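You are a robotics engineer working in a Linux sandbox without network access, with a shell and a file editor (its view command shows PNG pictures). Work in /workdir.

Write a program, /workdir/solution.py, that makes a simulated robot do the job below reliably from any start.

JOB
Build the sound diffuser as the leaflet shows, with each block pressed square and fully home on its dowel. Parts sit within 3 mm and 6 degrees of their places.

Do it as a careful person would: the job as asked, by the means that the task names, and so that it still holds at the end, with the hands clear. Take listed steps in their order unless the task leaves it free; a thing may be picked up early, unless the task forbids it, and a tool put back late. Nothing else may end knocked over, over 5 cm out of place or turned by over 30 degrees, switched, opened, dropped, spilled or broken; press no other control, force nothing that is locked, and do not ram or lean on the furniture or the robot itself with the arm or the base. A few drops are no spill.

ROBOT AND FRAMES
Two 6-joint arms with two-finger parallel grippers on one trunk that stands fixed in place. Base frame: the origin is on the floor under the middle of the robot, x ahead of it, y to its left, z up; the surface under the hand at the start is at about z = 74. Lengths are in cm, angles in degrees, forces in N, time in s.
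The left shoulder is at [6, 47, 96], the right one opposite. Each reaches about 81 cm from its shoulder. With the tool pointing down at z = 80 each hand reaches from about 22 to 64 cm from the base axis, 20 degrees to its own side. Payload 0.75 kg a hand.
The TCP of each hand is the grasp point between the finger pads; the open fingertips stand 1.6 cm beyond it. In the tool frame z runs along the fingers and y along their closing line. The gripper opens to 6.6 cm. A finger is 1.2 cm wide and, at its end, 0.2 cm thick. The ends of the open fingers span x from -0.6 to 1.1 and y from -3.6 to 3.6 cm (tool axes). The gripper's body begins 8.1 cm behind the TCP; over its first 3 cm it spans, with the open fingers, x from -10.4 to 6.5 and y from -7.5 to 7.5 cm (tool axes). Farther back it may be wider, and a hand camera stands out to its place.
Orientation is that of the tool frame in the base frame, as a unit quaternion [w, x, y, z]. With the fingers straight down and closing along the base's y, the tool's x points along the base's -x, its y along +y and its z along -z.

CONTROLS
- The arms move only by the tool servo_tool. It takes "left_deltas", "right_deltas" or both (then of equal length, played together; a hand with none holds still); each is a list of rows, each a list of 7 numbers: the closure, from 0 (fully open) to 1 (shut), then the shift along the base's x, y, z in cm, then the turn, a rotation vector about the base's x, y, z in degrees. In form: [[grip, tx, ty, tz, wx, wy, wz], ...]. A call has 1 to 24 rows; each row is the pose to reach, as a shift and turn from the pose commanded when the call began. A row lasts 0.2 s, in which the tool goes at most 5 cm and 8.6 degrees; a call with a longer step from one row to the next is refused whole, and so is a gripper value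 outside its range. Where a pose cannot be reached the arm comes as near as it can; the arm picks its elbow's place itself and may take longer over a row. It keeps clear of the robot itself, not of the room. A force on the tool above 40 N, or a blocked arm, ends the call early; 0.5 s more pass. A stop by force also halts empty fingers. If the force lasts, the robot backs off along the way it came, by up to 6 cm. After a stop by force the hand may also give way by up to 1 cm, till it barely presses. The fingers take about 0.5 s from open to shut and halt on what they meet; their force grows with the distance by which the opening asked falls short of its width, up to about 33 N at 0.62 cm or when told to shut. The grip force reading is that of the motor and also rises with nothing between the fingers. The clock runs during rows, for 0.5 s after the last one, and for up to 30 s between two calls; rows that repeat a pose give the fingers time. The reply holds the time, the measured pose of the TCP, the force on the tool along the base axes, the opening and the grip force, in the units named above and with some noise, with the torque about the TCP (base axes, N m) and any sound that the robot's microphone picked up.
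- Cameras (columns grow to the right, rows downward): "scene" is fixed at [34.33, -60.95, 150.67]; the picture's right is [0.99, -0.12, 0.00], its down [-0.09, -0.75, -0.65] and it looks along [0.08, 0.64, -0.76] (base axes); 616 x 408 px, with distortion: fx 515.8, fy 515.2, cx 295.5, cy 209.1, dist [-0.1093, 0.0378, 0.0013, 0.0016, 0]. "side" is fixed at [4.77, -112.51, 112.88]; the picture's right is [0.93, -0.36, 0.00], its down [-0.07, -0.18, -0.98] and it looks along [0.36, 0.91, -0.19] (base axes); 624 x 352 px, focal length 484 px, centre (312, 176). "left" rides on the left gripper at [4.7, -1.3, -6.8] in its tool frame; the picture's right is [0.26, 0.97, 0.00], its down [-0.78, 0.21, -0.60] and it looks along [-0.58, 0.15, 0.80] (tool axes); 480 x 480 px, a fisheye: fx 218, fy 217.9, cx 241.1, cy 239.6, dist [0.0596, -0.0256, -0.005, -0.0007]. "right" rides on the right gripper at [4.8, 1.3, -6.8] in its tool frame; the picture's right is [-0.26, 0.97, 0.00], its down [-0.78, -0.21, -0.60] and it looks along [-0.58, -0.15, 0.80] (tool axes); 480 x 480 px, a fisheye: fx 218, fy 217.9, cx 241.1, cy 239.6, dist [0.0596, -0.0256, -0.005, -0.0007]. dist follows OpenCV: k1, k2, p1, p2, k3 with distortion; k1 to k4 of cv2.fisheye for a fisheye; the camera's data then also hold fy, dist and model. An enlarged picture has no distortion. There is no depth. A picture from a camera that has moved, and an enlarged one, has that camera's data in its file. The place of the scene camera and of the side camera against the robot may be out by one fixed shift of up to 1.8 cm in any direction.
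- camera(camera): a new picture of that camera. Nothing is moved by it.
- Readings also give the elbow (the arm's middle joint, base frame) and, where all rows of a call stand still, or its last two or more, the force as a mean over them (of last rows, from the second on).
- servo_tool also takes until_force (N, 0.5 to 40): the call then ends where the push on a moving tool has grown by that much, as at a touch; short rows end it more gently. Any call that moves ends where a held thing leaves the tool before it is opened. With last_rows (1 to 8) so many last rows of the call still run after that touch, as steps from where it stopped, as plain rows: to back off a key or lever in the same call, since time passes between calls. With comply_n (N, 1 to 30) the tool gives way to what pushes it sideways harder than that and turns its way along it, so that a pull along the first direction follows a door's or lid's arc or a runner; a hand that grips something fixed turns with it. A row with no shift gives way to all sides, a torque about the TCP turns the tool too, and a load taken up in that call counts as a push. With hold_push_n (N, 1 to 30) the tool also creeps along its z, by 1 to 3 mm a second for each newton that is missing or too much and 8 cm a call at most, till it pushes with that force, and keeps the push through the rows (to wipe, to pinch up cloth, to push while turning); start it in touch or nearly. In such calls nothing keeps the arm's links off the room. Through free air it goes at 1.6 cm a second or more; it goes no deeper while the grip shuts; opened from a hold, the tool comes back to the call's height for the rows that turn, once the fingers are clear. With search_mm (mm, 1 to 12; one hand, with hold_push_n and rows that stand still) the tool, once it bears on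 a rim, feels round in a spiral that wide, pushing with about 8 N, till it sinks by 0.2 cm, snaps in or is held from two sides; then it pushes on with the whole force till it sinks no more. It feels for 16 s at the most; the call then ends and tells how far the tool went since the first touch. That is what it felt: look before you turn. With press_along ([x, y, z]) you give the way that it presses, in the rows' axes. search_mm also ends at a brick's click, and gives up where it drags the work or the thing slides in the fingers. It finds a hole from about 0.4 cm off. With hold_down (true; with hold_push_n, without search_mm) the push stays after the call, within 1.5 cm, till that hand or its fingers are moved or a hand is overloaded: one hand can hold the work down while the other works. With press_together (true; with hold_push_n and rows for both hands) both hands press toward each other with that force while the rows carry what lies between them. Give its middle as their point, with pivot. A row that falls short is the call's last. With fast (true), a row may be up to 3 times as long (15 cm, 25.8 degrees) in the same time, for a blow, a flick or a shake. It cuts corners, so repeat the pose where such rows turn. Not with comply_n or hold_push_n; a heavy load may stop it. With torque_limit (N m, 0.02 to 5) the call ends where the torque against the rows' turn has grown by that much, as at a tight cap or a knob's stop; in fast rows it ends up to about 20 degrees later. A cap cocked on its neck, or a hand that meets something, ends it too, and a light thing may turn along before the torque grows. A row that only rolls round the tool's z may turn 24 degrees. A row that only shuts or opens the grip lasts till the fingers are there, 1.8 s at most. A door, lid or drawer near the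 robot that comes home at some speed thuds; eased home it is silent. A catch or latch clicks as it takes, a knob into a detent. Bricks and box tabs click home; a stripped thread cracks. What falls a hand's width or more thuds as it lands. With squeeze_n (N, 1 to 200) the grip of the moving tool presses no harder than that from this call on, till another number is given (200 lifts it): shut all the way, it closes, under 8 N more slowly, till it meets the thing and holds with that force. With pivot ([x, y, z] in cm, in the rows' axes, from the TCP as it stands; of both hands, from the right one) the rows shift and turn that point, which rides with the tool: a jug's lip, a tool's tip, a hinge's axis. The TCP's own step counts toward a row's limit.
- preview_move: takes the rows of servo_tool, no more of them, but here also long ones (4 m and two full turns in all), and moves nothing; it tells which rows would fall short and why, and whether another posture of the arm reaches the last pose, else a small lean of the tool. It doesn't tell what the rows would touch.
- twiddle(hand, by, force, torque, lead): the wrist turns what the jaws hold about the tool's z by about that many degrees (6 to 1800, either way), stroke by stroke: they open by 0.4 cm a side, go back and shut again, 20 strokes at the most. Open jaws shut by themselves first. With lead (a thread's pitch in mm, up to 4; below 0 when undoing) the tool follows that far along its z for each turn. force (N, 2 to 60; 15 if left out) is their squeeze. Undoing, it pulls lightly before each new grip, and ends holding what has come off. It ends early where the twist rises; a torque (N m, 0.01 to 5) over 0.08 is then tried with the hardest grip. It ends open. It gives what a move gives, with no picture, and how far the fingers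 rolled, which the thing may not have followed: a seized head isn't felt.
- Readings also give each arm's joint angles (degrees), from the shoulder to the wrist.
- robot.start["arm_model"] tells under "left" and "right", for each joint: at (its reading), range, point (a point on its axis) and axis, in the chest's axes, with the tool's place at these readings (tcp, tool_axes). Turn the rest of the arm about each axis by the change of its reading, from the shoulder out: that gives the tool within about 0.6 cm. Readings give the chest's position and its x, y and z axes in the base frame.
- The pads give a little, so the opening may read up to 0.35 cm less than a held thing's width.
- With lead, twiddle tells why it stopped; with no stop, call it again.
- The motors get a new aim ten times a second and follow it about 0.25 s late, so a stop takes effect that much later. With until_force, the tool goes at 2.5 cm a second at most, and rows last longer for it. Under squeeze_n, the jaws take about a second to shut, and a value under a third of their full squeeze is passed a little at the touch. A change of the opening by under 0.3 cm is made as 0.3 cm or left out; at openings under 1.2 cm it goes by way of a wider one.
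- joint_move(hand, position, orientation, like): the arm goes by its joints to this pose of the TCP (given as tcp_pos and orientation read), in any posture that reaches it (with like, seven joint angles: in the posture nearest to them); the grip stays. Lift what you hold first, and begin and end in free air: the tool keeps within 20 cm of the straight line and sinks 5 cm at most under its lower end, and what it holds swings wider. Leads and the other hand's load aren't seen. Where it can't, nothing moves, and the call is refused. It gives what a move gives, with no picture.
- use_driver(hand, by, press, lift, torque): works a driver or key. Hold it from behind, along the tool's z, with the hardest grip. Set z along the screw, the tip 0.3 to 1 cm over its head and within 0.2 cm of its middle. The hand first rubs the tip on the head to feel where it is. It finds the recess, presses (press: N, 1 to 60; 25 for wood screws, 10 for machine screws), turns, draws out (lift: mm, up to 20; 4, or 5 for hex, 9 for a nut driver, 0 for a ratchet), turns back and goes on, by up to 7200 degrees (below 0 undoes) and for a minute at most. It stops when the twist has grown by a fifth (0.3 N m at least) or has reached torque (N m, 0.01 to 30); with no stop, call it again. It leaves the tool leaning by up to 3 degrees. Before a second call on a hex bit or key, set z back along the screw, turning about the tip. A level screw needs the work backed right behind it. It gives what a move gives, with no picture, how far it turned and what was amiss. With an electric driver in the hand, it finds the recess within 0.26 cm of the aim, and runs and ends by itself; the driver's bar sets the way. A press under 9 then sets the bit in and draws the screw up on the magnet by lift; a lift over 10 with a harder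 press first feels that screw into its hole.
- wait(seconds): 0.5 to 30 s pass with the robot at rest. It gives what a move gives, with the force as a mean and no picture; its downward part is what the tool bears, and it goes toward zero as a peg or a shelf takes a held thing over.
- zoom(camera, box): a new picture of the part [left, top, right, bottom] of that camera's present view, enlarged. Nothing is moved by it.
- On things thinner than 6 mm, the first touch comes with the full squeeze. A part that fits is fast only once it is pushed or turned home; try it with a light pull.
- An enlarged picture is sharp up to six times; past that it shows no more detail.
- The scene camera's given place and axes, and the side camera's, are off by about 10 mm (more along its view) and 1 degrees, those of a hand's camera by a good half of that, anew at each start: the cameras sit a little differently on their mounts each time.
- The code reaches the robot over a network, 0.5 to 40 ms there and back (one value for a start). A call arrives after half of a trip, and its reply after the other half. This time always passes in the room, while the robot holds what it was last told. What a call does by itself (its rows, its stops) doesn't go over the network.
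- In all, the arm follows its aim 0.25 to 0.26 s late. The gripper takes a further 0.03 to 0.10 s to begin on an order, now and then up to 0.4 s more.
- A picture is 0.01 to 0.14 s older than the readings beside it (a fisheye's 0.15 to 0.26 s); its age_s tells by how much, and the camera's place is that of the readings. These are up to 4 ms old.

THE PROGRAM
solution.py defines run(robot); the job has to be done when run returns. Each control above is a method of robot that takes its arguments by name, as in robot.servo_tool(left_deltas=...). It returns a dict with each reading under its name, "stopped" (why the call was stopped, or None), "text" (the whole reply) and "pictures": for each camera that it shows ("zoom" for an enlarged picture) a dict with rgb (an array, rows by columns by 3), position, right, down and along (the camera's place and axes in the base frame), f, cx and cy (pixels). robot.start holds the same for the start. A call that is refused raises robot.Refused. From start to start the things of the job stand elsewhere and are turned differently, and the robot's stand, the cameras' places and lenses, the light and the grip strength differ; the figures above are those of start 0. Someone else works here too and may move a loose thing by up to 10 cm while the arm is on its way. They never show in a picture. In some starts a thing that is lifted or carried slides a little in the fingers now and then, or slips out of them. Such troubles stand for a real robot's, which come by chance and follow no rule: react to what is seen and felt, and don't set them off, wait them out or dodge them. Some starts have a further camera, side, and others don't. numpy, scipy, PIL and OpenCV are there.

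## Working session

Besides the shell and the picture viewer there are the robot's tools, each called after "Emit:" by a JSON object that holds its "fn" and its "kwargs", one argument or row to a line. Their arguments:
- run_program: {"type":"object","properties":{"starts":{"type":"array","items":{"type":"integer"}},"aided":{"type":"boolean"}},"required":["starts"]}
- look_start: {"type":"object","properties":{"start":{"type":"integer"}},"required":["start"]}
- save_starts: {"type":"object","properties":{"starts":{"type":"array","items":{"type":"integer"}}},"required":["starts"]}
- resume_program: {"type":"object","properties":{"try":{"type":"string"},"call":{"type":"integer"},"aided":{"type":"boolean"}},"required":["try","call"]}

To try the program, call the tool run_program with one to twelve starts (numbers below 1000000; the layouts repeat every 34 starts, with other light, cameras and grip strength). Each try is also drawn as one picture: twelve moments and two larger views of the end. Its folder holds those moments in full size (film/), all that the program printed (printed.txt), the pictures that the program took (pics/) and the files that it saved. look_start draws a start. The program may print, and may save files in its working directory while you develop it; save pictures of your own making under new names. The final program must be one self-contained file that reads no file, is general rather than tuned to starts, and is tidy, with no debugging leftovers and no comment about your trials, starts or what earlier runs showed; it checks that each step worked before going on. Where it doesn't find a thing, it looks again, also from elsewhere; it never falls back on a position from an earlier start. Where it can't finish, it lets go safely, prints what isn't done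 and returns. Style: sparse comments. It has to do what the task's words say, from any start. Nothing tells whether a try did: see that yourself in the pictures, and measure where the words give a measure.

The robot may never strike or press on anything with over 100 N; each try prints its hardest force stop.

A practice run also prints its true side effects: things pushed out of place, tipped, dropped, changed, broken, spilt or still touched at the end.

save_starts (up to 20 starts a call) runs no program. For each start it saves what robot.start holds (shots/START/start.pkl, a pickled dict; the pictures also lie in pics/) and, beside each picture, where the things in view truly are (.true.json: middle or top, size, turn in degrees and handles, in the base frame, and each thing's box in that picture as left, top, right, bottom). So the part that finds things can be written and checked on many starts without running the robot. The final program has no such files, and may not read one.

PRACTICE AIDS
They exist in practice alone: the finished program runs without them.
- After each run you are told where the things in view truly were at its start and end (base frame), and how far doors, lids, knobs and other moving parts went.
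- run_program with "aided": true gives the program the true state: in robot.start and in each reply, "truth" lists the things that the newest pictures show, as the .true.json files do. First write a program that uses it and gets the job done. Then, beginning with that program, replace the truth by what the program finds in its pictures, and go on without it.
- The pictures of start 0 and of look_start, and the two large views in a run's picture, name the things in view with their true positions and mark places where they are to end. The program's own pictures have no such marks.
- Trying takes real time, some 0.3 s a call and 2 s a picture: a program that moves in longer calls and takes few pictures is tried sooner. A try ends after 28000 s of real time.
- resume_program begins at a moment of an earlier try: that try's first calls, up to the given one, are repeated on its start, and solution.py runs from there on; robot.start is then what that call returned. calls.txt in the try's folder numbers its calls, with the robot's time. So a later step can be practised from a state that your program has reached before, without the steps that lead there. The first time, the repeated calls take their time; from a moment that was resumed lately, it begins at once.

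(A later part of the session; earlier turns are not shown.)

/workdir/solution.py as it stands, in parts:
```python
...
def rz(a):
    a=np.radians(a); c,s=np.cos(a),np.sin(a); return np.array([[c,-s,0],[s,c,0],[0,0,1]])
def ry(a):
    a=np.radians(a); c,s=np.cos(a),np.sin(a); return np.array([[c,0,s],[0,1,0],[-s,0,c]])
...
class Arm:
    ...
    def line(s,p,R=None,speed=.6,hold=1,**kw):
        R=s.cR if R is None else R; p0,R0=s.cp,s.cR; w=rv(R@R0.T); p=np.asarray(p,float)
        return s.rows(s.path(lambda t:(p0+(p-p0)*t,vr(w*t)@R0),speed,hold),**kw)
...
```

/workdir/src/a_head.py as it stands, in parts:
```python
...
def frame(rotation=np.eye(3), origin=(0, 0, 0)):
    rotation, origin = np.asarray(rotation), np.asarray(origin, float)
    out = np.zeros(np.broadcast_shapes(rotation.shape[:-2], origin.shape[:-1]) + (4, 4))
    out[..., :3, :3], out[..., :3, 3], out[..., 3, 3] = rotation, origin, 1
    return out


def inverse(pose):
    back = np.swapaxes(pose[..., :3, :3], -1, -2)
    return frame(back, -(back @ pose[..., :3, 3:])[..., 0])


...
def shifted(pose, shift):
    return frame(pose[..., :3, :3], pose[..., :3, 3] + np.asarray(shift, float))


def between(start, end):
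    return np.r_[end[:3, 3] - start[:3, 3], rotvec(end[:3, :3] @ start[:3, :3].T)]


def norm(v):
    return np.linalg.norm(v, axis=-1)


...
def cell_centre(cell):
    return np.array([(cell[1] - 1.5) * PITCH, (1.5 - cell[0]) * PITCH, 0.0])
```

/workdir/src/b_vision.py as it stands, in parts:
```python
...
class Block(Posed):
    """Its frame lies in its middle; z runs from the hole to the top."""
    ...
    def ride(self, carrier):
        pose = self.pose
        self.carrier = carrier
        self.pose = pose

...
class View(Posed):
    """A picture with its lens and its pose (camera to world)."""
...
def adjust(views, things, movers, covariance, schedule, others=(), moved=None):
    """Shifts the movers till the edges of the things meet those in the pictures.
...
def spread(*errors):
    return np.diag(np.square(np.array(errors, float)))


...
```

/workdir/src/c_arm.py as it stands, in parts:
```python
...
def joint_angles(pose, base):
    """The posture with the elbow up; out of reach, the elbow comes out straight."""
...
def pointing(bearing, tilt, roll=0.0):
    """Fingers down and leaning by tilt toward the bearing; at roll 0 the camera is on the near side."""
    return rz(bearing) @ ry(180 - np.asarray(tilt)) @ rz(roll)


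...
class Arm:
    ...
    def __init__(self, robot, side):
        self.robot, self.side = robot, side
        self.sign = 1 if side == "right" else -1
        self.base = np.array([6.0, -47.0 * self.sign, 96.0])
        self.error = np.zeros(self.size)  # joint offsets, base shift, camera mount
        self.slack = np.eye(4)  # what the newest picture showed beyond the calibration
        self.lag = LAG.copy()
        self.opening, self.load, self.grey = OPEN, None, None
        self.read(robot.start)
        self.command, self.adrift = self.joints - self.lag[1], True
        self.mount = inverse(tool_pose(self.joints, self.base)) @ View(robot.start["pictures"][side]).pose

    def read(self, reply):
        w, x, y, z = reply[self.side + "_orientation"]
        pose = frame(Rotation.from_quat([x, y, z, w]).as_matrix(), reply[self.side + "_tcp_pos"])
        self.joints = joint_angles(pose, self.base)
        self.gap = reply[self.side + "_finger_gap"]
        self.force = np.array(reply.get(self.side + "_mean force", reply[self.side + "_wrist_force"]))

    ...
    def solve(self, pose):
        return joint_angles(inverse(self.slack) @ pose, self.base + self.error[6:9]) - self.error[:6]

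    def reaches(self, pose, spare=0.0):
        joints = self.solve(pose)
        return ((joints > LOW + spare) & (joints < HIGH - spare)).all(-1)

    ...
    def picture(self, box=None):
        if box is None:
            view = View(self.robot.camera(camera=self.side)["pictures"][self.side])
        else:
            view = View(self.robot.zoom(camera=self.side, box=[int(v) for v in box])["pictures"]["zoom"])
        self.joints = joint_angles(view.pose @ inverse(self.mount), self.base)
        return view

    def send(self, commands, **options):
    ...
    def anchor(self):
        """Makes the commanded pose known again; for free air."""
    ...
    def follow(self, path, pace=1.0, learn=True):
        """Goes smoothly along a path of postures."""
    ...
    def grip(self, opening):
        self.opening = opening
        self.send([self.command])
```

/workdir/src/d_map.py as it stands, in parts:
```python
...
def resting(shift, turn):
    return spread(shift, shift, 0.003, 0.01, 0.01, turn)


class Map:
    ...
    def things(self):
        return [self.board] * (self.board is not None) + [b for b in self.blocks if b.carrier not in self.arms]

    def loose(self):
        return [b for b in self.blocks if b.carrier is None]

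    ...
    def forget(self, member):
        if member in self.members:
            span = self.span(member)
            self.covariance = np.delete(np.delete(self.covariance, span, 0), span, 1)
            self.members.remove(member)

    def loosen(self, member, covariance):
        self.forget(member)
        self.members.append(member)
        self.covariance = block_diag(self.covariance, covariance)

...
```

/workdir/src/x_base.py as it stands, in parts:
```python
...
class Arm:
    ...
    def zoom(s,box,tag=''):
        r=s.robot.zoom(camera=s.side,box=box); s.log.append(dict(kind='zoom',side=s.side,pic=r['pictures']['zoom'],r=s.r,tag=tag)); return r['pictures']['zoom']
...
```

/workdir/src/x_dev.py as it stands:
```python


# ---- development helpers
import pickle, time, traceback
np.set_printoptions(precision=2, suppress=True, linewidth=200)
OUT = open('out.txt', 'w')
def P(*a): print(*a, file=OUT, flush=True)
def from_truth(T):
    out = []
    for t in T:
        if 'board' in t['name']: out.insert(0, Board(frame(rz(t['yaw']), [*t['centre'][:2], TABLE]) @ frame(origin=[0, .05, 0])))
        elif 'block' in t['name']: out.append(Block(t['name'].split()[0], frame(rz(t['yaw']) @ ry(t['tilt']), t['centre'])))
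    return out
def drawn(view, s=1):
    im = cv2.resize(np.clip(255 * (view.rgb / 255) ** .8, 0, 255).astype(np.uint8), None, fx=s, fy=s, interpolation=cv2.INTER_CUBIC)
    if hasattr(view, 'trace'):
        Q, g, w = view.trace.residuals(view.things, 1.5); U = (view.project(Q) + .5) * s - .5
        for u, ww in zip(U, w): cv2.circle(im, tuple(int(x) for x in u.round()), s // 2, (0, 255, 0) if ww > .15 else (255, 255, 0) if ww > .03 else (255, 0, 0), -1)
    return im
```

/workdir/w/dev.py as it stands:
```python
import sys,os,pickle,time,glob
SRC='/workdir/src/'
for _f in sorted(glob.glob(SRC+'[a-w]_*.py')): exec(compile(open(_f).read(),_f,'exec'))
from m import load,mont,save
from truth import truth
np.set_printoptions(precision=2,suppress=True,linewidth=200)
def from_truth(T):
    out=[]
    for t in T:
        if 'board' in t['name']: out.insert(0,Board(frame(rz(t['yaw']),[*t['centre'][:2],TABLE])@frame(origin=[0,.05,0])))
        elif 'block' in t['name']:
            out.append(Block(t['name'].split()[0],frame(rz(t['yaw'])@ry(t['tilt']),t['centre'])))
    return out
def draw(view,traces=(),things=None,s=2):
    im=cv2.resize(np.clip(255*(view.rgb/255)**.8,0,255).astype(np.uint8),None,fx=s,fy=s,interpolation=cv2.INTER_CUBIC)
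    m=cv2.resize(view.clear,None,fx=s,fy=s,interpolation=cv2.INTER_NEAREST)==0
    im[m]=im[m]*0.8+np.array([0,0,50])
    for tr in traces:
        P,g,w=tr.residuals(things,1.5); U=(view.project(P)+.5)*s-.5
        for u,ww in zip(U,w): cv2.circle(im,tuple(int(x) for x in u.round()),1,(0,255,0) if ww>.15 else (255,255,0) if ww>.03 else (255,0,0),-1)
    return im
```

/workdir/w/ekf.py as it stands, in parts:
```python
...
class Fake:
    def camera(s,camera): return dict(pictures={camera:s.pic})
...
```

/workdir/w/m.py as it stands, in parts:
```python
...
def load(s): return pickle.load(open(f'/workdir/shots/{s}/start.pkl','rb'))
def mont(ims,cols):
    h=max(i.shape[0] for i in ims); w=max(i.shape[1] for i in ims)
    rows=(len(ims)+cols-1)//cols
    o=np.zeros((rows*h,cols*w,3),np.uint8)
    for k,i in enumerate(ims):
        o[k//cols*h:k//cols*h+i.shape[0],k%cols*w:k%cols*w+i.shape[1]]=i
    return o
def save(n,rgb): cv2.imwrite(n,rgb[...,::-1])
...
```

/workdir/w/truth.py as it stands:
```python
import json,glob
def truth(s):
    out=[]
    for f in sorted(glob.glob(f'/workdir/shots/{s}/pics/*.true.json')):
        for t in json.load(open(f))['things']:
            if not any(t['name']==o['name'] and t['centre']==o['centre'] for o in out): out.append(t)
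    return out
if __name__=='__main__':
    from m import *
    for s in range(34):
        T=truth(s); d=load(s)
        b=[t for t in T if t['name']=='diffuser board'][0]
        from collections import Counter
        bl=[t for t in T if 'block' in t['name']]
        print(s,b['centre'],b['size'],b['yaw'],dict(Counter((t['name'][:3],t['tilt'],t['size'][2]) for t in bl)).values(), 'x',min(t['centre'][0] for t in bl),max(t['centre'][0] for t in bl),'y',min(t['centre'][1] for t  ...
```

```bash
cd /workdir/src; cat > x5.py <<'EOF'
def go(a, pose, pace=1):
    q = a.solve(pose)
    if not a.reaches(pose): P('UNREACH', q)
    a.follow(np.linspace(a.joints, q, 20)[1:], pace)
N = [0]
def look(M, a, tag):
    v = M.look(a); N[0] += 1
    cv2.imwrite('v%02d_%s.png' % (N[0], tag), drawn(v, 2)[..., ::-1]); return v
def grasp(theta, depth, spin):
    """tool in block frame"""
    R = rz(spin) @ ry(180 - theta)
    return R
def run(robot):
    A = {h: Arm(robot, h) for h in ('left', 'right')}; a = A['right']; M = Map(list(A.values()))
    T = from_truth(robot.start['truth']); M.board = T[0]; M.blocks = T[1:]
    for t in T: M.loosen(t, resting(.2, 1))
    for x in A.values(): x.anchor()
    go(A['left'], frame(pointing(-20, 0), [28, 40, 104]))
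    for p, b, t, r in (([40, -12, 100], 45, 10, 0), ([44, -10, 96], 0, 25, 60), ([42, -8, 94], 90, 25, -60), ([46, -14, 92], 40, 5, 110), ([40, -8, 90], 40, 20, 170)):
        pose = frame(pointing(b, t, r if r < 150 else 150), p); go(a, pose); P('go err', between(a.pose, pose)); look(M, a, 's')
    near = lambda x, y: min(M.loose(), key=lambda b: norm(b.pose[:2, 3] - [x, y]))
    def pick(b, theta, depth):
        opts = []
        for spin in (0, 90, 180, 270):
            for th in (theta, -theta):
                R = rz(spin) @ ry(180 - th); g = frame(R, (b.length / 2 - depth) * EZ - 0.9 * R[:, 2])
                W = b.pose @ g
                if abs(W[2, 1]) < .1 and W[2, 2] < -.4 and a.reaches(W) and W[2, 0] <= 0.01: opts.append((abs(a.solve(W)[5]), len(opts), g))
        g = min(opts)[2]
        go(a, shifted(a.pose, [0, 0, max(0, 92 - a.pose[2, 3])])); go(a, shifted(b.pose @ g, [0, 0, 14])); a.line(shifted(b.pose @ g, [0, 0, 5])); look(M, a, 'hover')
        W = b.pose @ g; a.line(W); P('grasp err', between(a.pose, W)); a.grip(0); P('gap', a.gap, 'moved', between(W, a.pose))
        M.forget(b); b.ride(a); a.load = b; l0 = b.local.copy()
        a.line(shifted(a.pose, [0, 0, 8])); look(M, a, 'held'); P('in hand', between(l0, b.local), b.seen, 'gap', a.gap)
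        return g
    def insert(b, cell, plain=True):
        opts = []
        for spin in (0, 90, 180, 270):
            S = frame(rz(spin), cell_centre(cell) + (FLOOR + b.length / 2) * EZ); W = M.board.pose @ S @ inverse(b.local)
            if a.reaches(W): opts.append((abs(abs(a.solve(W)[5]) - 150) + abs(a.solve(W)[3]) * 2, spin, S))
        S = min(opts)[2]; goal = lambda h: shifted(M.board.pose @ S, [0, 0, h]) @ inverse(b.local)
        err = lambda: between(M.board.pose @ S, b.pose)
        go(a, shifted(a.pose, [0, 0, max(0, goal(7)[2, 3] - a.pose[2, 3])])); go(a, goal(7), .7); look(M, a, 'over'); P('over', err(), b.seen)
        for h in (3.6, 2.2, 1.9):
            a.line(goal(h), .3); e0 = err(); look(M, a, 'over'); P('h', h, e0, err(), b.seen, 'F', a.force)
        ref = M.board.pose @ S; start = a.pose; B0 = M.board.pose.copy(); l0 = b.local.copy()
        c0 = a.command.copy(); q0 = a.joints.copy()
        try:
            for d in (.5, 1, 1.5, 2, 2.5, 3, 4, 5, 6, 7, 8, 9):
                c = c0 + a.solve(shifted(start, [0, 0, -d])) - q0; cs = list(np.linspace(a.command, c, 4)[1:]) + [c, c]
                r = a.send(cs); e0 = between(ref, b.pose); sl = a.slack.copy()
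                txt = [l for l in r['text'].split('\n') if 'sound' in l or 'click' in l]
                M.loosen(M.board, resting(.2, 1)); look(M, a, 'press'); P('d', d, 'read', e0, 'seen', err(), 'F', a.force, 'dq', a.joints - a.command, 'hand', between(l0, b.local)[[0, 2, 4]], txt)
        except Halted as e: P('halt', e, a.force, between(ref, b.pose))
        P('board moved', between(B0, M.board.pose))
        a.send([a.joints - a.lag.mean(0)] * 2) if norm(a.joints - a.command) < 4 else a.send(list(np.linspace(a.command, a.joints - a.lag.mean(0), 6)[1:]))
        look(M, a, 'relax'); P('relaxed', err())
        a.grip(5.2); b.ride(M.board); a.load = None; a.line(shifted(a.pose, [0, 0, 6])); a.anchor(); v = look(M, a, 'after')
        tw = Block(b.kind, b.pose); adjust([v], [tw], [tw], spread(.3, .3, .5, 2, 2, 3), (6, 3, 2), [t for t in M.things() if t is not b]); P('seated', between(M.board.pose @ S, tw.pose)); b.pose = tw.pose
        a.grip(OPEN)
    b = near(35.7, -10.8); pick(b, 0, 1.2); insert(b, (3, 3))
    b = near(41, -17.9); pick(b, 50, 2.0)
    a.line(shifted(a.pose, [0, 0, 8])); insert(b, (2, 3))
    go(a, shifted(a.pose, [0, 0, 10])); look(M, a, 'end')
EOF
cat > build.sh <<'EOF'
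#!/bin/sh
cd /workdir/src; cat [a-w]_*.py "$@" > ../solution.py; python -m py_compile ../solution.py
EOF
chmod +x build.sh; ./build.sh x_dev.py x5.py
```

```text
(no output)
```

Emit:
{"fn": "run_program", "kwargs": {
  "starts": [0],
  "aided": true
}}

```text
start 0: the program crashed; ended at 97 s after 63 calls; force stops 1, the hardest at 40 N; side effects: none; picture: runs/010_start0/film.png
truly, at the start (base frame, cm): diffuser board middle [48.9, -1.5, 75.7], turned -90.0 degrees; cream block middle [48.8, -17.8, 75.5], turned 75.0 degrees; cream block middle [29.3, -10.8, 75.5], turned -103.0 degrees; cream block middle [35.7, -10.8, 75.5], turned 87.0 degrees; cream block middle [38.6, 23.5, 75.5], turned -7.0 degrees; teal block middle [50.4, -25.0, 76.0], turned -85.0 degrees; teal block middle [31.1, 22.5, 76.0], turned 17.0 degrees; teal block middle [60.2, 23.9, 76.0], turned -53.0 degrees; orange block middle [47.7, 24.9, 76.0], turned -33.0 degrees; orange block middle [41.0, -17.9, 76.0], turned -139.0 degrees; orange block middle [32.5, 3.3, 76.0], turned 151.0 degrees; orange block middle [62.7, 2.6, 76.0], turned -109.0 degrees; brown block middle [36.0, 12.1, 76.0], turned -11.0 degrees; brown block middle [58.9, -15.6, 76.0], turned -12.0 degrees; brown block middle [59.6, -24.6, 76.0], turned 60.0 degrees; green plug middle [38.1, 30.5, 74.6], turned -90.0 degrees
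truly, at the end (base frame, cm): diffuser board middle [48.8, -1.6, 75.7], turned -90.0 degrees; cream block middle [48.8, -17.8, 75.5], turned 75.0 degrees; cream block middle [29.3, -10.8, 75.5], turned -103.0 degrees; cream block middle [43.1, -4.6, 78.0], turned 92.0 degrees; cream block middle [38.6, 23.5, 75.5], turned -7.0 degrees; teal block middle [50.4, -25.0, 76.0], turned -85.0 degrees; teal block middle [31.1, 22.5, 76.0], turned 17.0 degrees; teal block middle [60.2, 23.9, 76.0], turned -53.0 degrees; orange block middle [47.7, 24.9, 76.0], turned -33.0 degrees; orange block middle [41.0, -17.9, 76.0], turned -139.0 degrees; orange block middle [32.5, 3.3, 76.0], turned 151.0 degrees; orange block middle [62.7, 2.6, 76.0], turned -109.0 degrees; brown block middle [36.0, 12.1, 76.0], turned -11.0 degrees; brown block middle [58.9, -15.6, 76.0], turned -12.0 degrees; brown block middle [59.6, -24.6, 76.0], turned 60.0 degrees; blue plug middle [38.1, 39.0, 74.6], turned -90.0 degrees
Traceback (most recent call last):
  File "solution.py", line 849, in run
    b = near(41, -17.9); pick(b, 50, 2.0)
                         ~~~~^^^^^^^^^^^^
  File "solution.py", line 817, in pick
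    g = min(opts)[2]
        ~~~^^^^^^
ValueError: min() iterable argument is empty
```

```bash
cd /workdir/runs/010_start0; cat out.txt; ls; cd ../../w; python -c "
from m import *
import glob
f=sorted(glob.glob('../runs/010_start0/v*.png'))
save('a.png',mont([cv2.imread(f[i])[:640,160:800,::-1] for i in (5,6,8,10,14,len(f)-1)],3))"
```

```text
go err [-0.06  0.04  0.06 -0.05 -0.09  0.15]
go err [ 0.03  0.    0.03 -0.08  0.12 -0.01]
go err [ 0.02  0.1   0.07  0.3   0.19 -0.15]
go err [ 0.06  0.1   0.12  0.25 -0.01  0.  ]
go err [ 0.02  0.07 -0.29 -0.25  0.1   0.01]
grasp err [-0.12 -0.07 -0.59 -0.23  0.08  0.54]
gap 3.9 moved [ 0.03  0.03  0.29  0.22 -0.1  -0.4 ]
in hand [0.14 0.13 0.01 0.22 0.4  0.43] 0.969472728954723 gap 3.9
over [-0.2  -0.01  6.92 -0.65 -0.08  0.2 ] 0.9846153846153847
h 3.6 [ 0.09  0.02  3.57  0.02 -0.11  0.44] [-0.07  0.09  3.57  0.09 -0.17  0.37] 0.9710234017153218 F [3.1 3.2 3.6]
h 2.2 [ 0.05  0.07  2.15  0.07 -0.11  0.03] [-0.13  0.11  2.17  0.22 -0.24  0.03] 0.9692307692307692 F [2.1 3.2 3.4]
h 1.9 [ 0.05  0.04  2.06  0.11 -0.28  0.06] [-0.14  0.09  2.05  0.17 -0.09 -0.04] 0.9672155179521376 F [-6.1 -7.6  2.4]
d 0.5 read [ 0.02  0.11  1.45  0.01  0.25 -0.05] seen [-0.19  0.12  1.47 -0.11  0.35 -0.13] F [-7.76 -8.23  1.89] dq [ 0.26  0.34  0.56 -0.06  0.14  0.28] hand [ 0.   -0.   -0.06] []
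d 1 read [ 0.1   0.13  1.44  0.05  0.02 -0.21] seen [-0.03  0.21  1.43  0.07  0.07 -0.19] F [ 0.01 -0.06  7.86] dq [ 0.25 -0.16  0.61 -0.06  0.3   0.29] hand [ 0.    0.   -0.18] []
d 1.5 read [ 0.27  0.16  1.33  0.12 -0.16 -0.3 ] seen [ 0.04  0.2   1.36 -1.39 -0.01 -0.32] F [-0.15 -1.21 12.59] dq [ 0.17 -0.56  0.47 -0.11  0.52  0.31] hand [-0.01 -0.02 -1.83] []
d 2 read [ 0.35  0.22  1.24 -1.11 -0.32 -0.3 ] seen [ 0.13  0.24  1.31 -4.92  0.   -0.39] F [-1.64 -1.71 13.69] dq [ 0.15 -0.99  0.57 -0.13  0.46  0.31] hand [-0.03 -0.07 -5.63] []
d 2.5 read [ 0.31  0.38  1.13 -4.66 -0.13 -0.42] seen [  0.11   0.4    1.24 -11.69   0.04  -0.53] F [-10.06  -9.91  16.65] dq [ 0.23 -1.29  0.46  0.09  0.57  0.3 ] hand [ -0.07  -0.18 -12.72] []
d 3 read [  0.25   0.68   0.87 -11.37  -0.11  -0.38] seen [  0.02   0.99   1.25 -11.23  -0.45  -0.52] F [-5.23 -3.19 16.85] dq [ 0.46 -1.36  0.23  0.23  0.45  0.31] hand [  0.21  -0.53 -12.68] []
d 4 read [  0.2    1.17   0.8  -10.94  -0.66  -0.64] seen [ -0.02   1.33   0.75 -11.41  -0.16  -0.76] F [-7.97 -7.05 21.8 ] dq [ 0.58 -1.93  0.28  0.29  0.62  0.48] hand [  0.32  -0.48 -13.18] []
d 5 read [  0.26   1.52   0.58 -10.78  -0.51  -0.64] seen [  0.07   1.47   0.62 -12.31  -0.59  -0.75] F [-6.97 -3.61 28.  ] dq [ 0.6  -2.85  0.32  0.54  0.77  0.32] hand [  0.25  -0.49 -14.74] []
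d 6 read [  0.31   1.89   0.29 -11.56  -1.11  -0.62] seen [  0.12   1.91  -0.07 -10.21  -0.94  -0.7 ] F [-14.63  -9.91  29.34] dq [ 0.83 -3.59  0.43  0.75  0.51  0.29] hand [  0.19  -0.12 -13.46] []
d 7 read [ 0.35  2.43 -1.1  -9.48 -1.29 -1.03] seen [  0.1    2.62   0.44 -15.12  -0.48  -1.3 ] F [-12.05  -6.04  27.06] dq [ 1.12 -3.41  0.14  1.1  -0.2   0.65] hand [  0.44  -1.66 -19.21] []
halt stopped in row 4 (right hand): the force on the tool passed its limit at 40 N (the readings are from after the stop); the commanded pose is now the measured one [7.5 8.  5.3] [  0.35   2.62   0.42 -15.12  -0.65  -1.33]
board moved [ 0.07 -0.02  0.   -0.    0.   -0.07]
relaxed [  0.3    2.35   0.46 -34.8   -0.08  -1.6 ]
seated [  0.55   2.25   0.41 -34.1   -1.36  -3.48]
calls.txt
film
film.png
out.txt
pics
printed.txt
solution.py
v01_s.png
v02_s.png
v03_s.png
v04_s.png
v05_s.png
v06_hover.png
v07_held.png
v08_over.png
v09_over.png
v10_over.png
v11_over.png
v12_press.png
v13_press.png
v14_press.png
v15_press.png
v16_press.png
v17_press.png
v18_press.png
v19_press.png
v20_press.png
v21_press.png
v22_relax.png
v23_after.png
```

View /workdir/w/a.png

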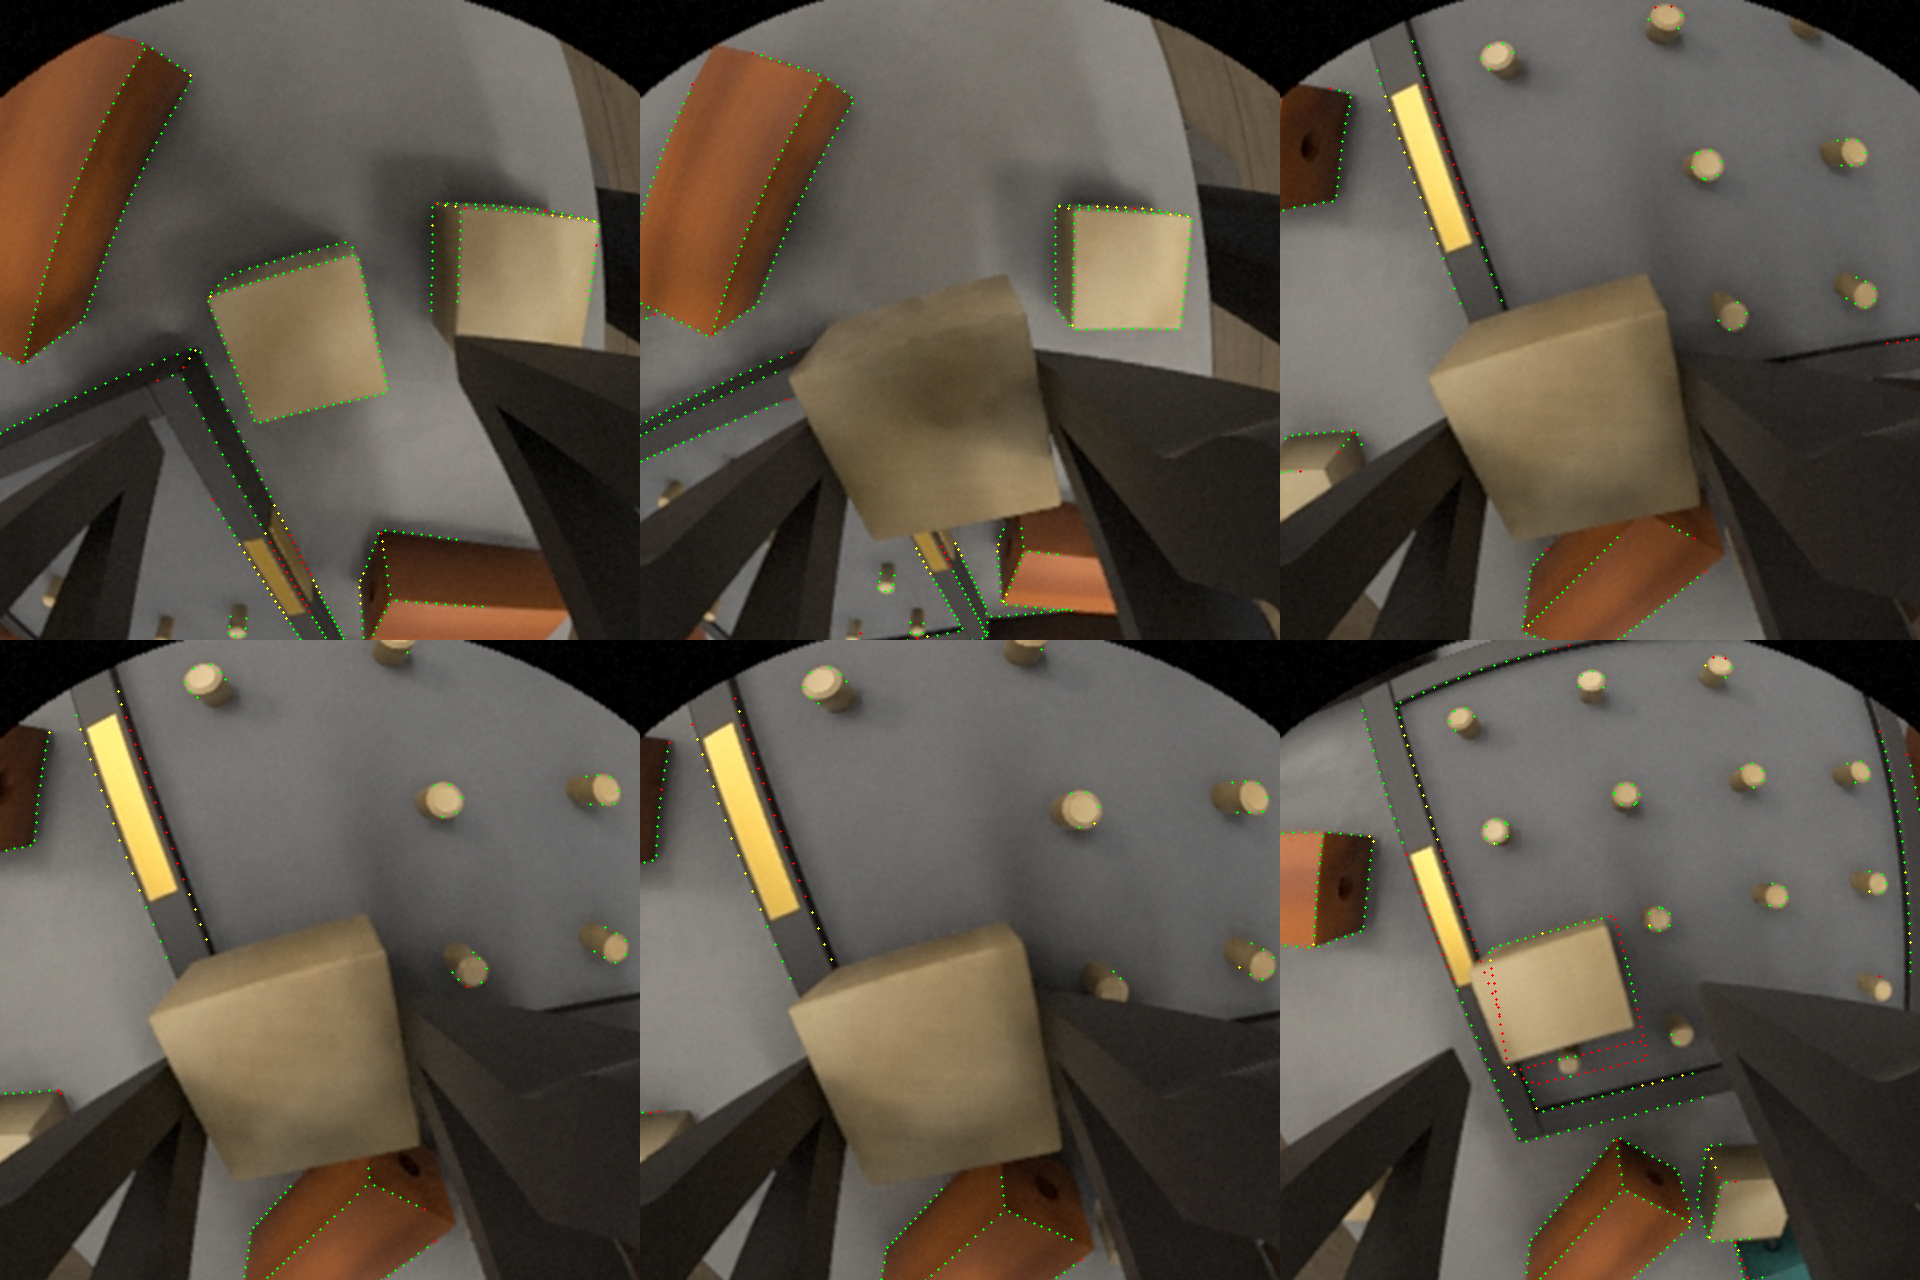

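```bash
cd /workdir/w; cat > mnt.py <<'EOF'
from dev import *
def quat(q): return Rotation.from_quat([q[1],q[2],q[3],q[0]]).as_matrix()
np.set_printoptions(precision=3)
for s in (0,6,9,16):
    D=pickle.load(open(f'../runs/005_start{s}/log.pkl','rb'))
    for h in ('right','left'):
        f=lambda r,p: inverse(frame(quat(r[h+'_orientation']),r[h+'_tcp_pos']))@View(p).pose
        m0=f(D['start'],D['start']['pictures'][h]); Ms=[f(e['r'],e['pic']) for e in D['log'] if e['kind']=='pic' and e['side']==h]
        if s==0: ref=Ms[0]; globals()['ref'+h]=ref
        ref=globals()['ref'+h]
        d=np.array([between(ref,m) for m in Ms]); print(s,h,'start',between(ref,m0),'mean',d.mean(0),'sd',d.std(0))
print(refright,refleft)
EOF
python mnt.py
```

```text
0 right start [ 0.034  0.007  0.063  0.007 -0.086  0.057] mean [-0.059 -0.057  0.057  0.018 -0.007  0.067] sd [0.088 0.078 0.028 0.047 0.051 0.044]
0 left start [-0.091  0.037 -0.015  0.008  0.037  0.031] mean [-0.037  0.046 -0.011  0.022 -0.05  -0.005] sd [0.03  0.032 0.015 0.053 0.046 0.052]
6 right start [-0.162 -0.049  0.064  0.027  0.003  0.113] mean [-0.084 -0.123  0.078  0.004 -0.025  0.054] sd [0.074 0.095 0.027 0.039 0.053 0.04 ]
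6 left start [-0.033  0.012 -0.048  0.006  0.054 -0.043] mean [-0.05   0.048 -0.02   0.045 -0.053 -0.009] sd [0.042 0.033 0.016 0.043 0.053 0.045]
9 right start [ 0.094 -0.089  0.037  0.092  0.025  0.103] mean [-0.004 -0.075  0.03   0.043 -0.02   0.045] sd [0.089 0.082 0.023 0.072 0.067 0.047]
9 left start [-0.1    0.061  0.002  0.128 -0.006 -0.041] mean [-0.034  0.049 -0.013  0.048 -0.078 -0.028] sd [0.047 0.032 0.014 0.079 0.082 0.044]
16 right start [-0.187 -0.066  0.04   0.023  0.016  0.041] mean [-0.045 -0.144  0.087  0.045 -0.031  0.003] sd [0.109 0.104 0.031 0.044 0.042 0.058]
16 left start [-0.014 -0.039 -0.018 -0.012 -0.014 -0.052] mean [-0.04   0.038 -0.005  0.009 -0.067 -0.018] sd [0.047 0.042 0.017 0.045 0.054 0.04 ]
[[-0.255 -0.776 -0.577  4.788]
 [ 0.967 -0.205 -0.152  1.364]
 [-0.    -0.596  0.803 -6.859]
 [ 0.     0.     0.     1.   ]] [[ 0.256 -0.776 -0.576  4.791]
 [ 0.967  0.205  0.153 -1.304]
 [-0.001 -0.596  0.803 -6.707]
 [ 0.     0.     0.     1.   ]]
```

```bash
cd /workdir/src; python - <<'EOF'
s=open('c_arm.py').read()
s=s.replace('''            view = View(self.robot.camera(camera=self.side)["pictures"][self.side])
        else:
            view = View(self.robot.zoom(camera=self.side, box=[int(v) for v in box])["pictures"]["zoom"])
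        self.joints = joint_angles(view.pose @ inverse(self.mount), self.base)
        return view
''','''            return View(self.robot.camera(camera=self.side)["pictures"][self.side])
        return View(self.robot.zoom(camera=self.side, box=[int(v) for v in box])["pictures"]["zoom"])
''')
s=s.replace("self.command, self.adrift = self.joints - self.lag[1], True\n            raise","self.command, self.adrift = self.joints, True\n            raise")
open('c_arm.py','w').write(s)
s=open('x5.py').read()
a=s.index("        for h in (3.6, 2.2, 1.9):"); b=s.index("        ref = M.board.pose @ S")
s=s[:a]+'''        a.line(goal(2.6), .3); look(M, a, 'over')
        for off in offs:
            o = np.array([*off, 0.]); g2 = lambda h: shifted(goal(h), o)
            a.line(g2(2.3), .3); a.line(g2(1.9), .3); look(M, a, 'over'); e0 = err()
            a.line(g2(1.65), .3); e1 = err(); a.line(g2(.7), .2, False); e2 = err(); look(M, a, 'touch'); P('off', o[:2], 'seen', e0[:3], 'above', e1[:3], 'touch', e2, 'seen', err(), 'dq', a.joints - a.command)
            if err()[2] < 1.15: break
'''+s[b:]
s=s.replace("def insert(b, cell, plain=True):","def insert(b, cell, offs):")
s=s.replace("for d in (.5, 1, 1.5, 2, 2.5, 3, 4, 5, 6, 7, 8, 9):","for d in (.5, 1, 2, 3, 4, 5, 6, 7):")
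s=s.replace("'hand', between(l0, b.local)[[0, 2, 4]], txt)","'hand', between(l0, b.local)[[0, 2, 4]], txt)\n                if abs(between(l0, b.local)[4]) > 5: break")
a=s.index("    b = near(35.7")
s=s[:a]+'''    b = near(29.3, -10.8); pick(b, 0, 1.2); insert(b, (3, 3), [(.25, 0), (-.25, 0), (0, .25), (0, -.25), (.16, 0), (0, .16), (-.16, 0), (0, -.16), (.08, 0), (0, 0)])
    b = near(48.8, -17.8); pick(b, 0, 1.2); insert(b, (2, 3), [(0, 0), (0, 0), (.1, 0), (-.1, 0), (0, .1), (0, -.1)])
    go(a, shifted(a.pose, [0, 0, 10])); look(M, a, 'end')
'''
open('x5.py','w').write(s)
EOF
./build.sh x_dev.py x5.py
```

```text
(no output)
```

Emit:
{"fn": "run_program", "kwargs": {
  "starts": [0],
  "aided": true
}}

```text
start 0: the program ran to its end; ended at 157 s after 110 calls; force stops 2, the hardest at 45 N; side effects: none; picture: runs/011_start0/film.png
truly, at the start (base frame, cm): diffuser board middle [48.9, -1.5, 75.7], turned -90.0 degrees; cream block middle [48.8, -17.8, 75.5], turned 75.0 degrees; cream block middle [29.3, -10.8, 75.5], turned -103.0 degrees; cream block middle [35.7, -10.8, 75.5], turned 87.0 degrees; cream block middle [38.6, 23.5, 75.5], turned -7.0 degrees; teal block middle [50.4, -25.0, 76.0], turned -85.0 degrees; teal block middle [31.1, 22.5, 76.0], turned 17.0 degrees; teal block middle [60.2, 23.9, 76.0], turned -53.0 degrees; orange block middle [47.7, 24.9, 76.0], turned -33.0 degrees; orange block middle [41.0, -17.9, 76.0], turned -139.0 degrees; orange block middle [32.5, 3.3, 76.0], turned 151.0 degrees; orange block middle [62.7, 2.6, 76.0], turned -109.0 degrees; brown block middle [36.0, 12.1, 76.0], turned -11.0 degrees; brown block middle [58.9, -15.6, 76.0], turned -12.0 degrees; brown block middle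 [59.6, -24.6, 76.0], turned 60.0 degrees; green plug middle [38.1, 30.5, 74.6], turned -90.0 degrees
truly, at the end (base frame, cm): diffuser board middle [49.1, -1.4, 75.7], turned -90.0 degrees; cream block middle [47.1, -7.6, 77.5], turned -180.0 degrees; cream block middle [43.0, -7.6, 77.5], turned 91.0 degrees; cream block middle [35.7, -10.8, 75.5], turned 87.0 degrees; cream block middle [38.6, 23.5, 75.5], turned -7.0 degrees; teal block middle [50.4, -25.0, 76.0], turned -85.0 degrees; teal block middle [31.1, 22.5, 76.0], turned 17.0 degrees; teal block middle [60.2, 23.9, 76.0], turned -53.0 degrees; orange block middle [47.7, 24.9, 76.0], turned -33.0 degrees; orange block middle [39.7, -17.6, 76.0], turned -136.0 degrees; orange block middle [32.5, 3.3, 76.0], turned 151.0 degrees; orange block middle [62.8, 2.6, 76.0], turned -121.0 degrees; brown block middle [36.0, 12.1, 76.0], turned -11.0 degrees; brown block middle [58.9, -15.6, 76.0], turned -12.0 degrees; brown block middle [59.6, -24.6, 76.0], turned 60.0 degrees; blue plug middle [38.1, 39.0, 74.6], turned -90.0 degrees
```

```bash
cd /workdir/runs/; cat $(ls -d */ | tail -1)out.txt
```

```text
go err [-0.05 -0.01  0.03 -0.03  0.17  0.02]
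go err [ 0.11  0.03  0.1   0.12 -0.19 -0.19]
go err [-0.05  0.08 -0.05  0.02  0.1   0.12]
go err [ 0.07  0.04  0.03  0.09  0.05 -0.26]
go err [-0.01  0.09 -0.25 -0.16  0.18 -0.07]
grasp err [ 0.01  0.05 -0.14 -0.14 -0.05  0.14]
gap 3.9 moved [ 0.01 -0.    0.13  0.21 -0.05  0.26]
in hand [ 0.01  0.04 -0.04  0.16 -0.08  0.2 ] 0.9082213917610641 gap 3.9
over [ 0.   -0.1   6.81 -0.35  0.05  0.3 ] 0.9292695452098901
off [0.25 0.  ] seen [0.29 0.12 2.01] above [0.2  0.05 1.56] touch [ 0.14  0.04  1.29  0.2  -0.22 -0.03] seen [ 0.11  0.08  1.29  0.09 -0.02 -0.04] dq [ 0.26 -0.55  0.41 -0.17  0.3   0.36]
off [-0.25  0.  ] seen [-0.31  0.01  1.86] above [-0.28  0.08  1.56] touch [-0.11 -0.01  1.19  0.07 -0.21 -0.11] seen [-0.11  0.03  1.22 -0.34 -0.26 -0.24] dq [ 0.05 -0.1  -0.22 -0.26  0.64  0.27]
off [0.   0.25] seen [0.06 0.32 2.1 ] above [0.12 0.29 1.78] touch [ 0.14  0.17  1.36  0.12 -0.42 -0.25] seen [ 0.13  0.16  1.37 -0.08 -0.45 -0.2 ] dq [-0.19 -0.55  0.24 -0.17  0.34  0.04]
off [ 0.   -0.25] seen [-0.16 -0.31  1.86] above [ 0.12 -0.16  1.7 ] touch [-0.06 -0.08  0.87  0.32 -0.13  0.08] seen [-0.06 -0.08  0.9   0.33 -0.15 -0.06] dq [ 0.    0.01  0.17  0.21 -0.06  0.27]
d 0.5 read [-0.02 -0.1   0.33  0.24 -0.24 -0.1 ] seen [-0.07 -0.07  0.3   0.13 -0.18 -0.3 ] F [0.85 0.21 3.82] dq [-0.    0.1   0.13  0.06 -0.11  0.36] hand [-0.01  0.01 -0.13] []
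d 1 read [-0.12 -0.08 -0.04  0.12 -0.18 -0.34] seen [-0.06 -0.05 -0.01  0.31 -0.28 -0.11] F [-1.68 -2.18  7.69] dq [ 0.08 -0.1   0.25  0.1  -0.01  0.42] hand [ 0.01 -0.    0.11] []
d 2 read [ 0.05 -0.02 -0.07  0.48 -0.45  0.09] seen [-0.01  0.01 -0.04 -0.14  0.11  0.28] F [-4.7  -5.63 17.91] dq [ 0.01 -0.95 -0.09  0.03  0.95  0.19] hand [ 0.01 -0.03 -0.54] []
d 3 read [ 0.02 -0.01 -0.07  0.02  0.11  0.28] seen [-0.    0.01 -0.04 -0.16  0.2   0.3 ] F [-12.51 -13.16  28.59] dq [-0.01 -2.06  0.04  0.2   1.81  0.13] hand [-0.   -0.05 -0.68] []
d 4 read [ 0.07  0.2  -0.59  0.23 -0.05  0.17] seen [ 0.    0.   -0.04 -0.2  -0.02  0.32] F [-11.83 -13.36  34.18] dq [ 0.09 -2.54  0.03  0.23  1.87  0.36] hand [-0.21 -0.6  -1.15] []
halt stopped in row 3 (right hand): the force on the tool passed its limit at 45 N (the readings are from after the stop); the commanded pose is now the measured one [-2.9 -3.2  4.1] [-0.03 -0.03 -0.   -0.28  0.06  0.45]
board moved [ 0.06 -0.02  0.   -0.    0.    0.05]
relaxed [-0.    0.01 -0.01 -0.18  0.15  0.13]
seated [ 0.03  0.03 -0.03 -0.68  0.57  0.32]
grasp err [-0.13 -0.05 -0.02 -0.55  0.05  0.12]
gap 3.9 moved [ 0.11  0.03 -0.    0.54 -0.05 -0.13]
in hand [ 0.01 -0.06 -0.03  0.17  0.44  0.3 ] 0.9688754510736964 gap 3.9
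over [ 0.    0.07  6.9   0.34  0.48 -0.04] 0.9757554188326386
off [0. 0.] seen [ 0.   -0.02  1.74] above [ 0.13 -0.13  1.61] touch [-0.06 -0.06  0.56 -0.27 -0.02  0.15] seen [-0.05 -0.07  0.61  0.52  0.37 -0.62] dq [-0.05  0.41  0.22 -0.13 -0.1  -0.12]
d 0.5 read [-0.06 -0.09  0.09  0.52  0.48 -0.76] seen [-0.02 -0.08  0.19  0.08  0.57 -0.24] F [-3.39 -3.18  3.05] dq [-0.07  0.47  0.13 -0.06  0.01 -0.03] hand [ 0.02 -0.11 -0.03] []
d 1 read [-0.07 -0.13  0.11  0.19  0.56 -0.36] seen [-0.01 -0.1   0.15 -0.14  0.45 -0.12] F [-7.83 -7.32  7.25] dq [-0.11 -0.02  0.31  0.03  0.31 -0.15] hand [ 0.02 -0.17  0.07] []
d 2 read [ 0.04 -0.08  0.07 -0.02  0.34 -0.12] seen [-0.01  0.02 -0.06  0.1   0.15  0.03] F [-17.06 -17.45  16.78] dq [-0.11 -0.68 -0.19 -0.01  1.33 -0.26] hand [-0.02 -0.    0.24] []
halt stopped in row 4 (right hand): the force on the tool passed its limit at 40 N (the readings are from after the stop); the commanded pose is now the measured one [5.2 6.8 4.4] [-0.03  0.   -0.05  0.1   0.15 -0.03]
board moved [-0.01 -0.04  0.   -0.    0.   -0.06]
relaxed [ 0.03 -0.04  0.38 -0.36  0.24 -0.29]
seated [ 0.16 -0.09  0.61  0.08  0.42 -0.14]
UNREACH [  44.91   58.84   11.77   -3.24  108.02 -137.65]
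```

```bash
cd /workdir/w; tail -12 ../runs/011_start0/calls.txt | cut -c1-200; python -c "
from m import *
import glob
f=sorted(glob.glob('../runs/011_start0/v*.png')); print(f[-5:])
save('a.png',mont([cv2.imread(f[i])[:640,160:800,::-1] for i in (-4,-3,-2)],3))"
```

```text
99 148.3 s servo_tool
100 148.3 s camera
101 149.6 s servo_tool
102 150.7 s servo_tool
103 150.7 s camera
104 151.8 s servo_tool
105 153.7 s servo_tool
106 154.4 s joint_move
107 154.4 s camera
108 155.4 s servo_tool
109 157.3 s servo_tool
110 157.3 s camera
['../runs/011_start0/v32_press.png', '../runs/011_start0/v33_press.png', '../runs/011_start0/v34_relax.png', '../runs/011_start0/v35_after.png', '../runs/011_start0/v36_end.png']
```

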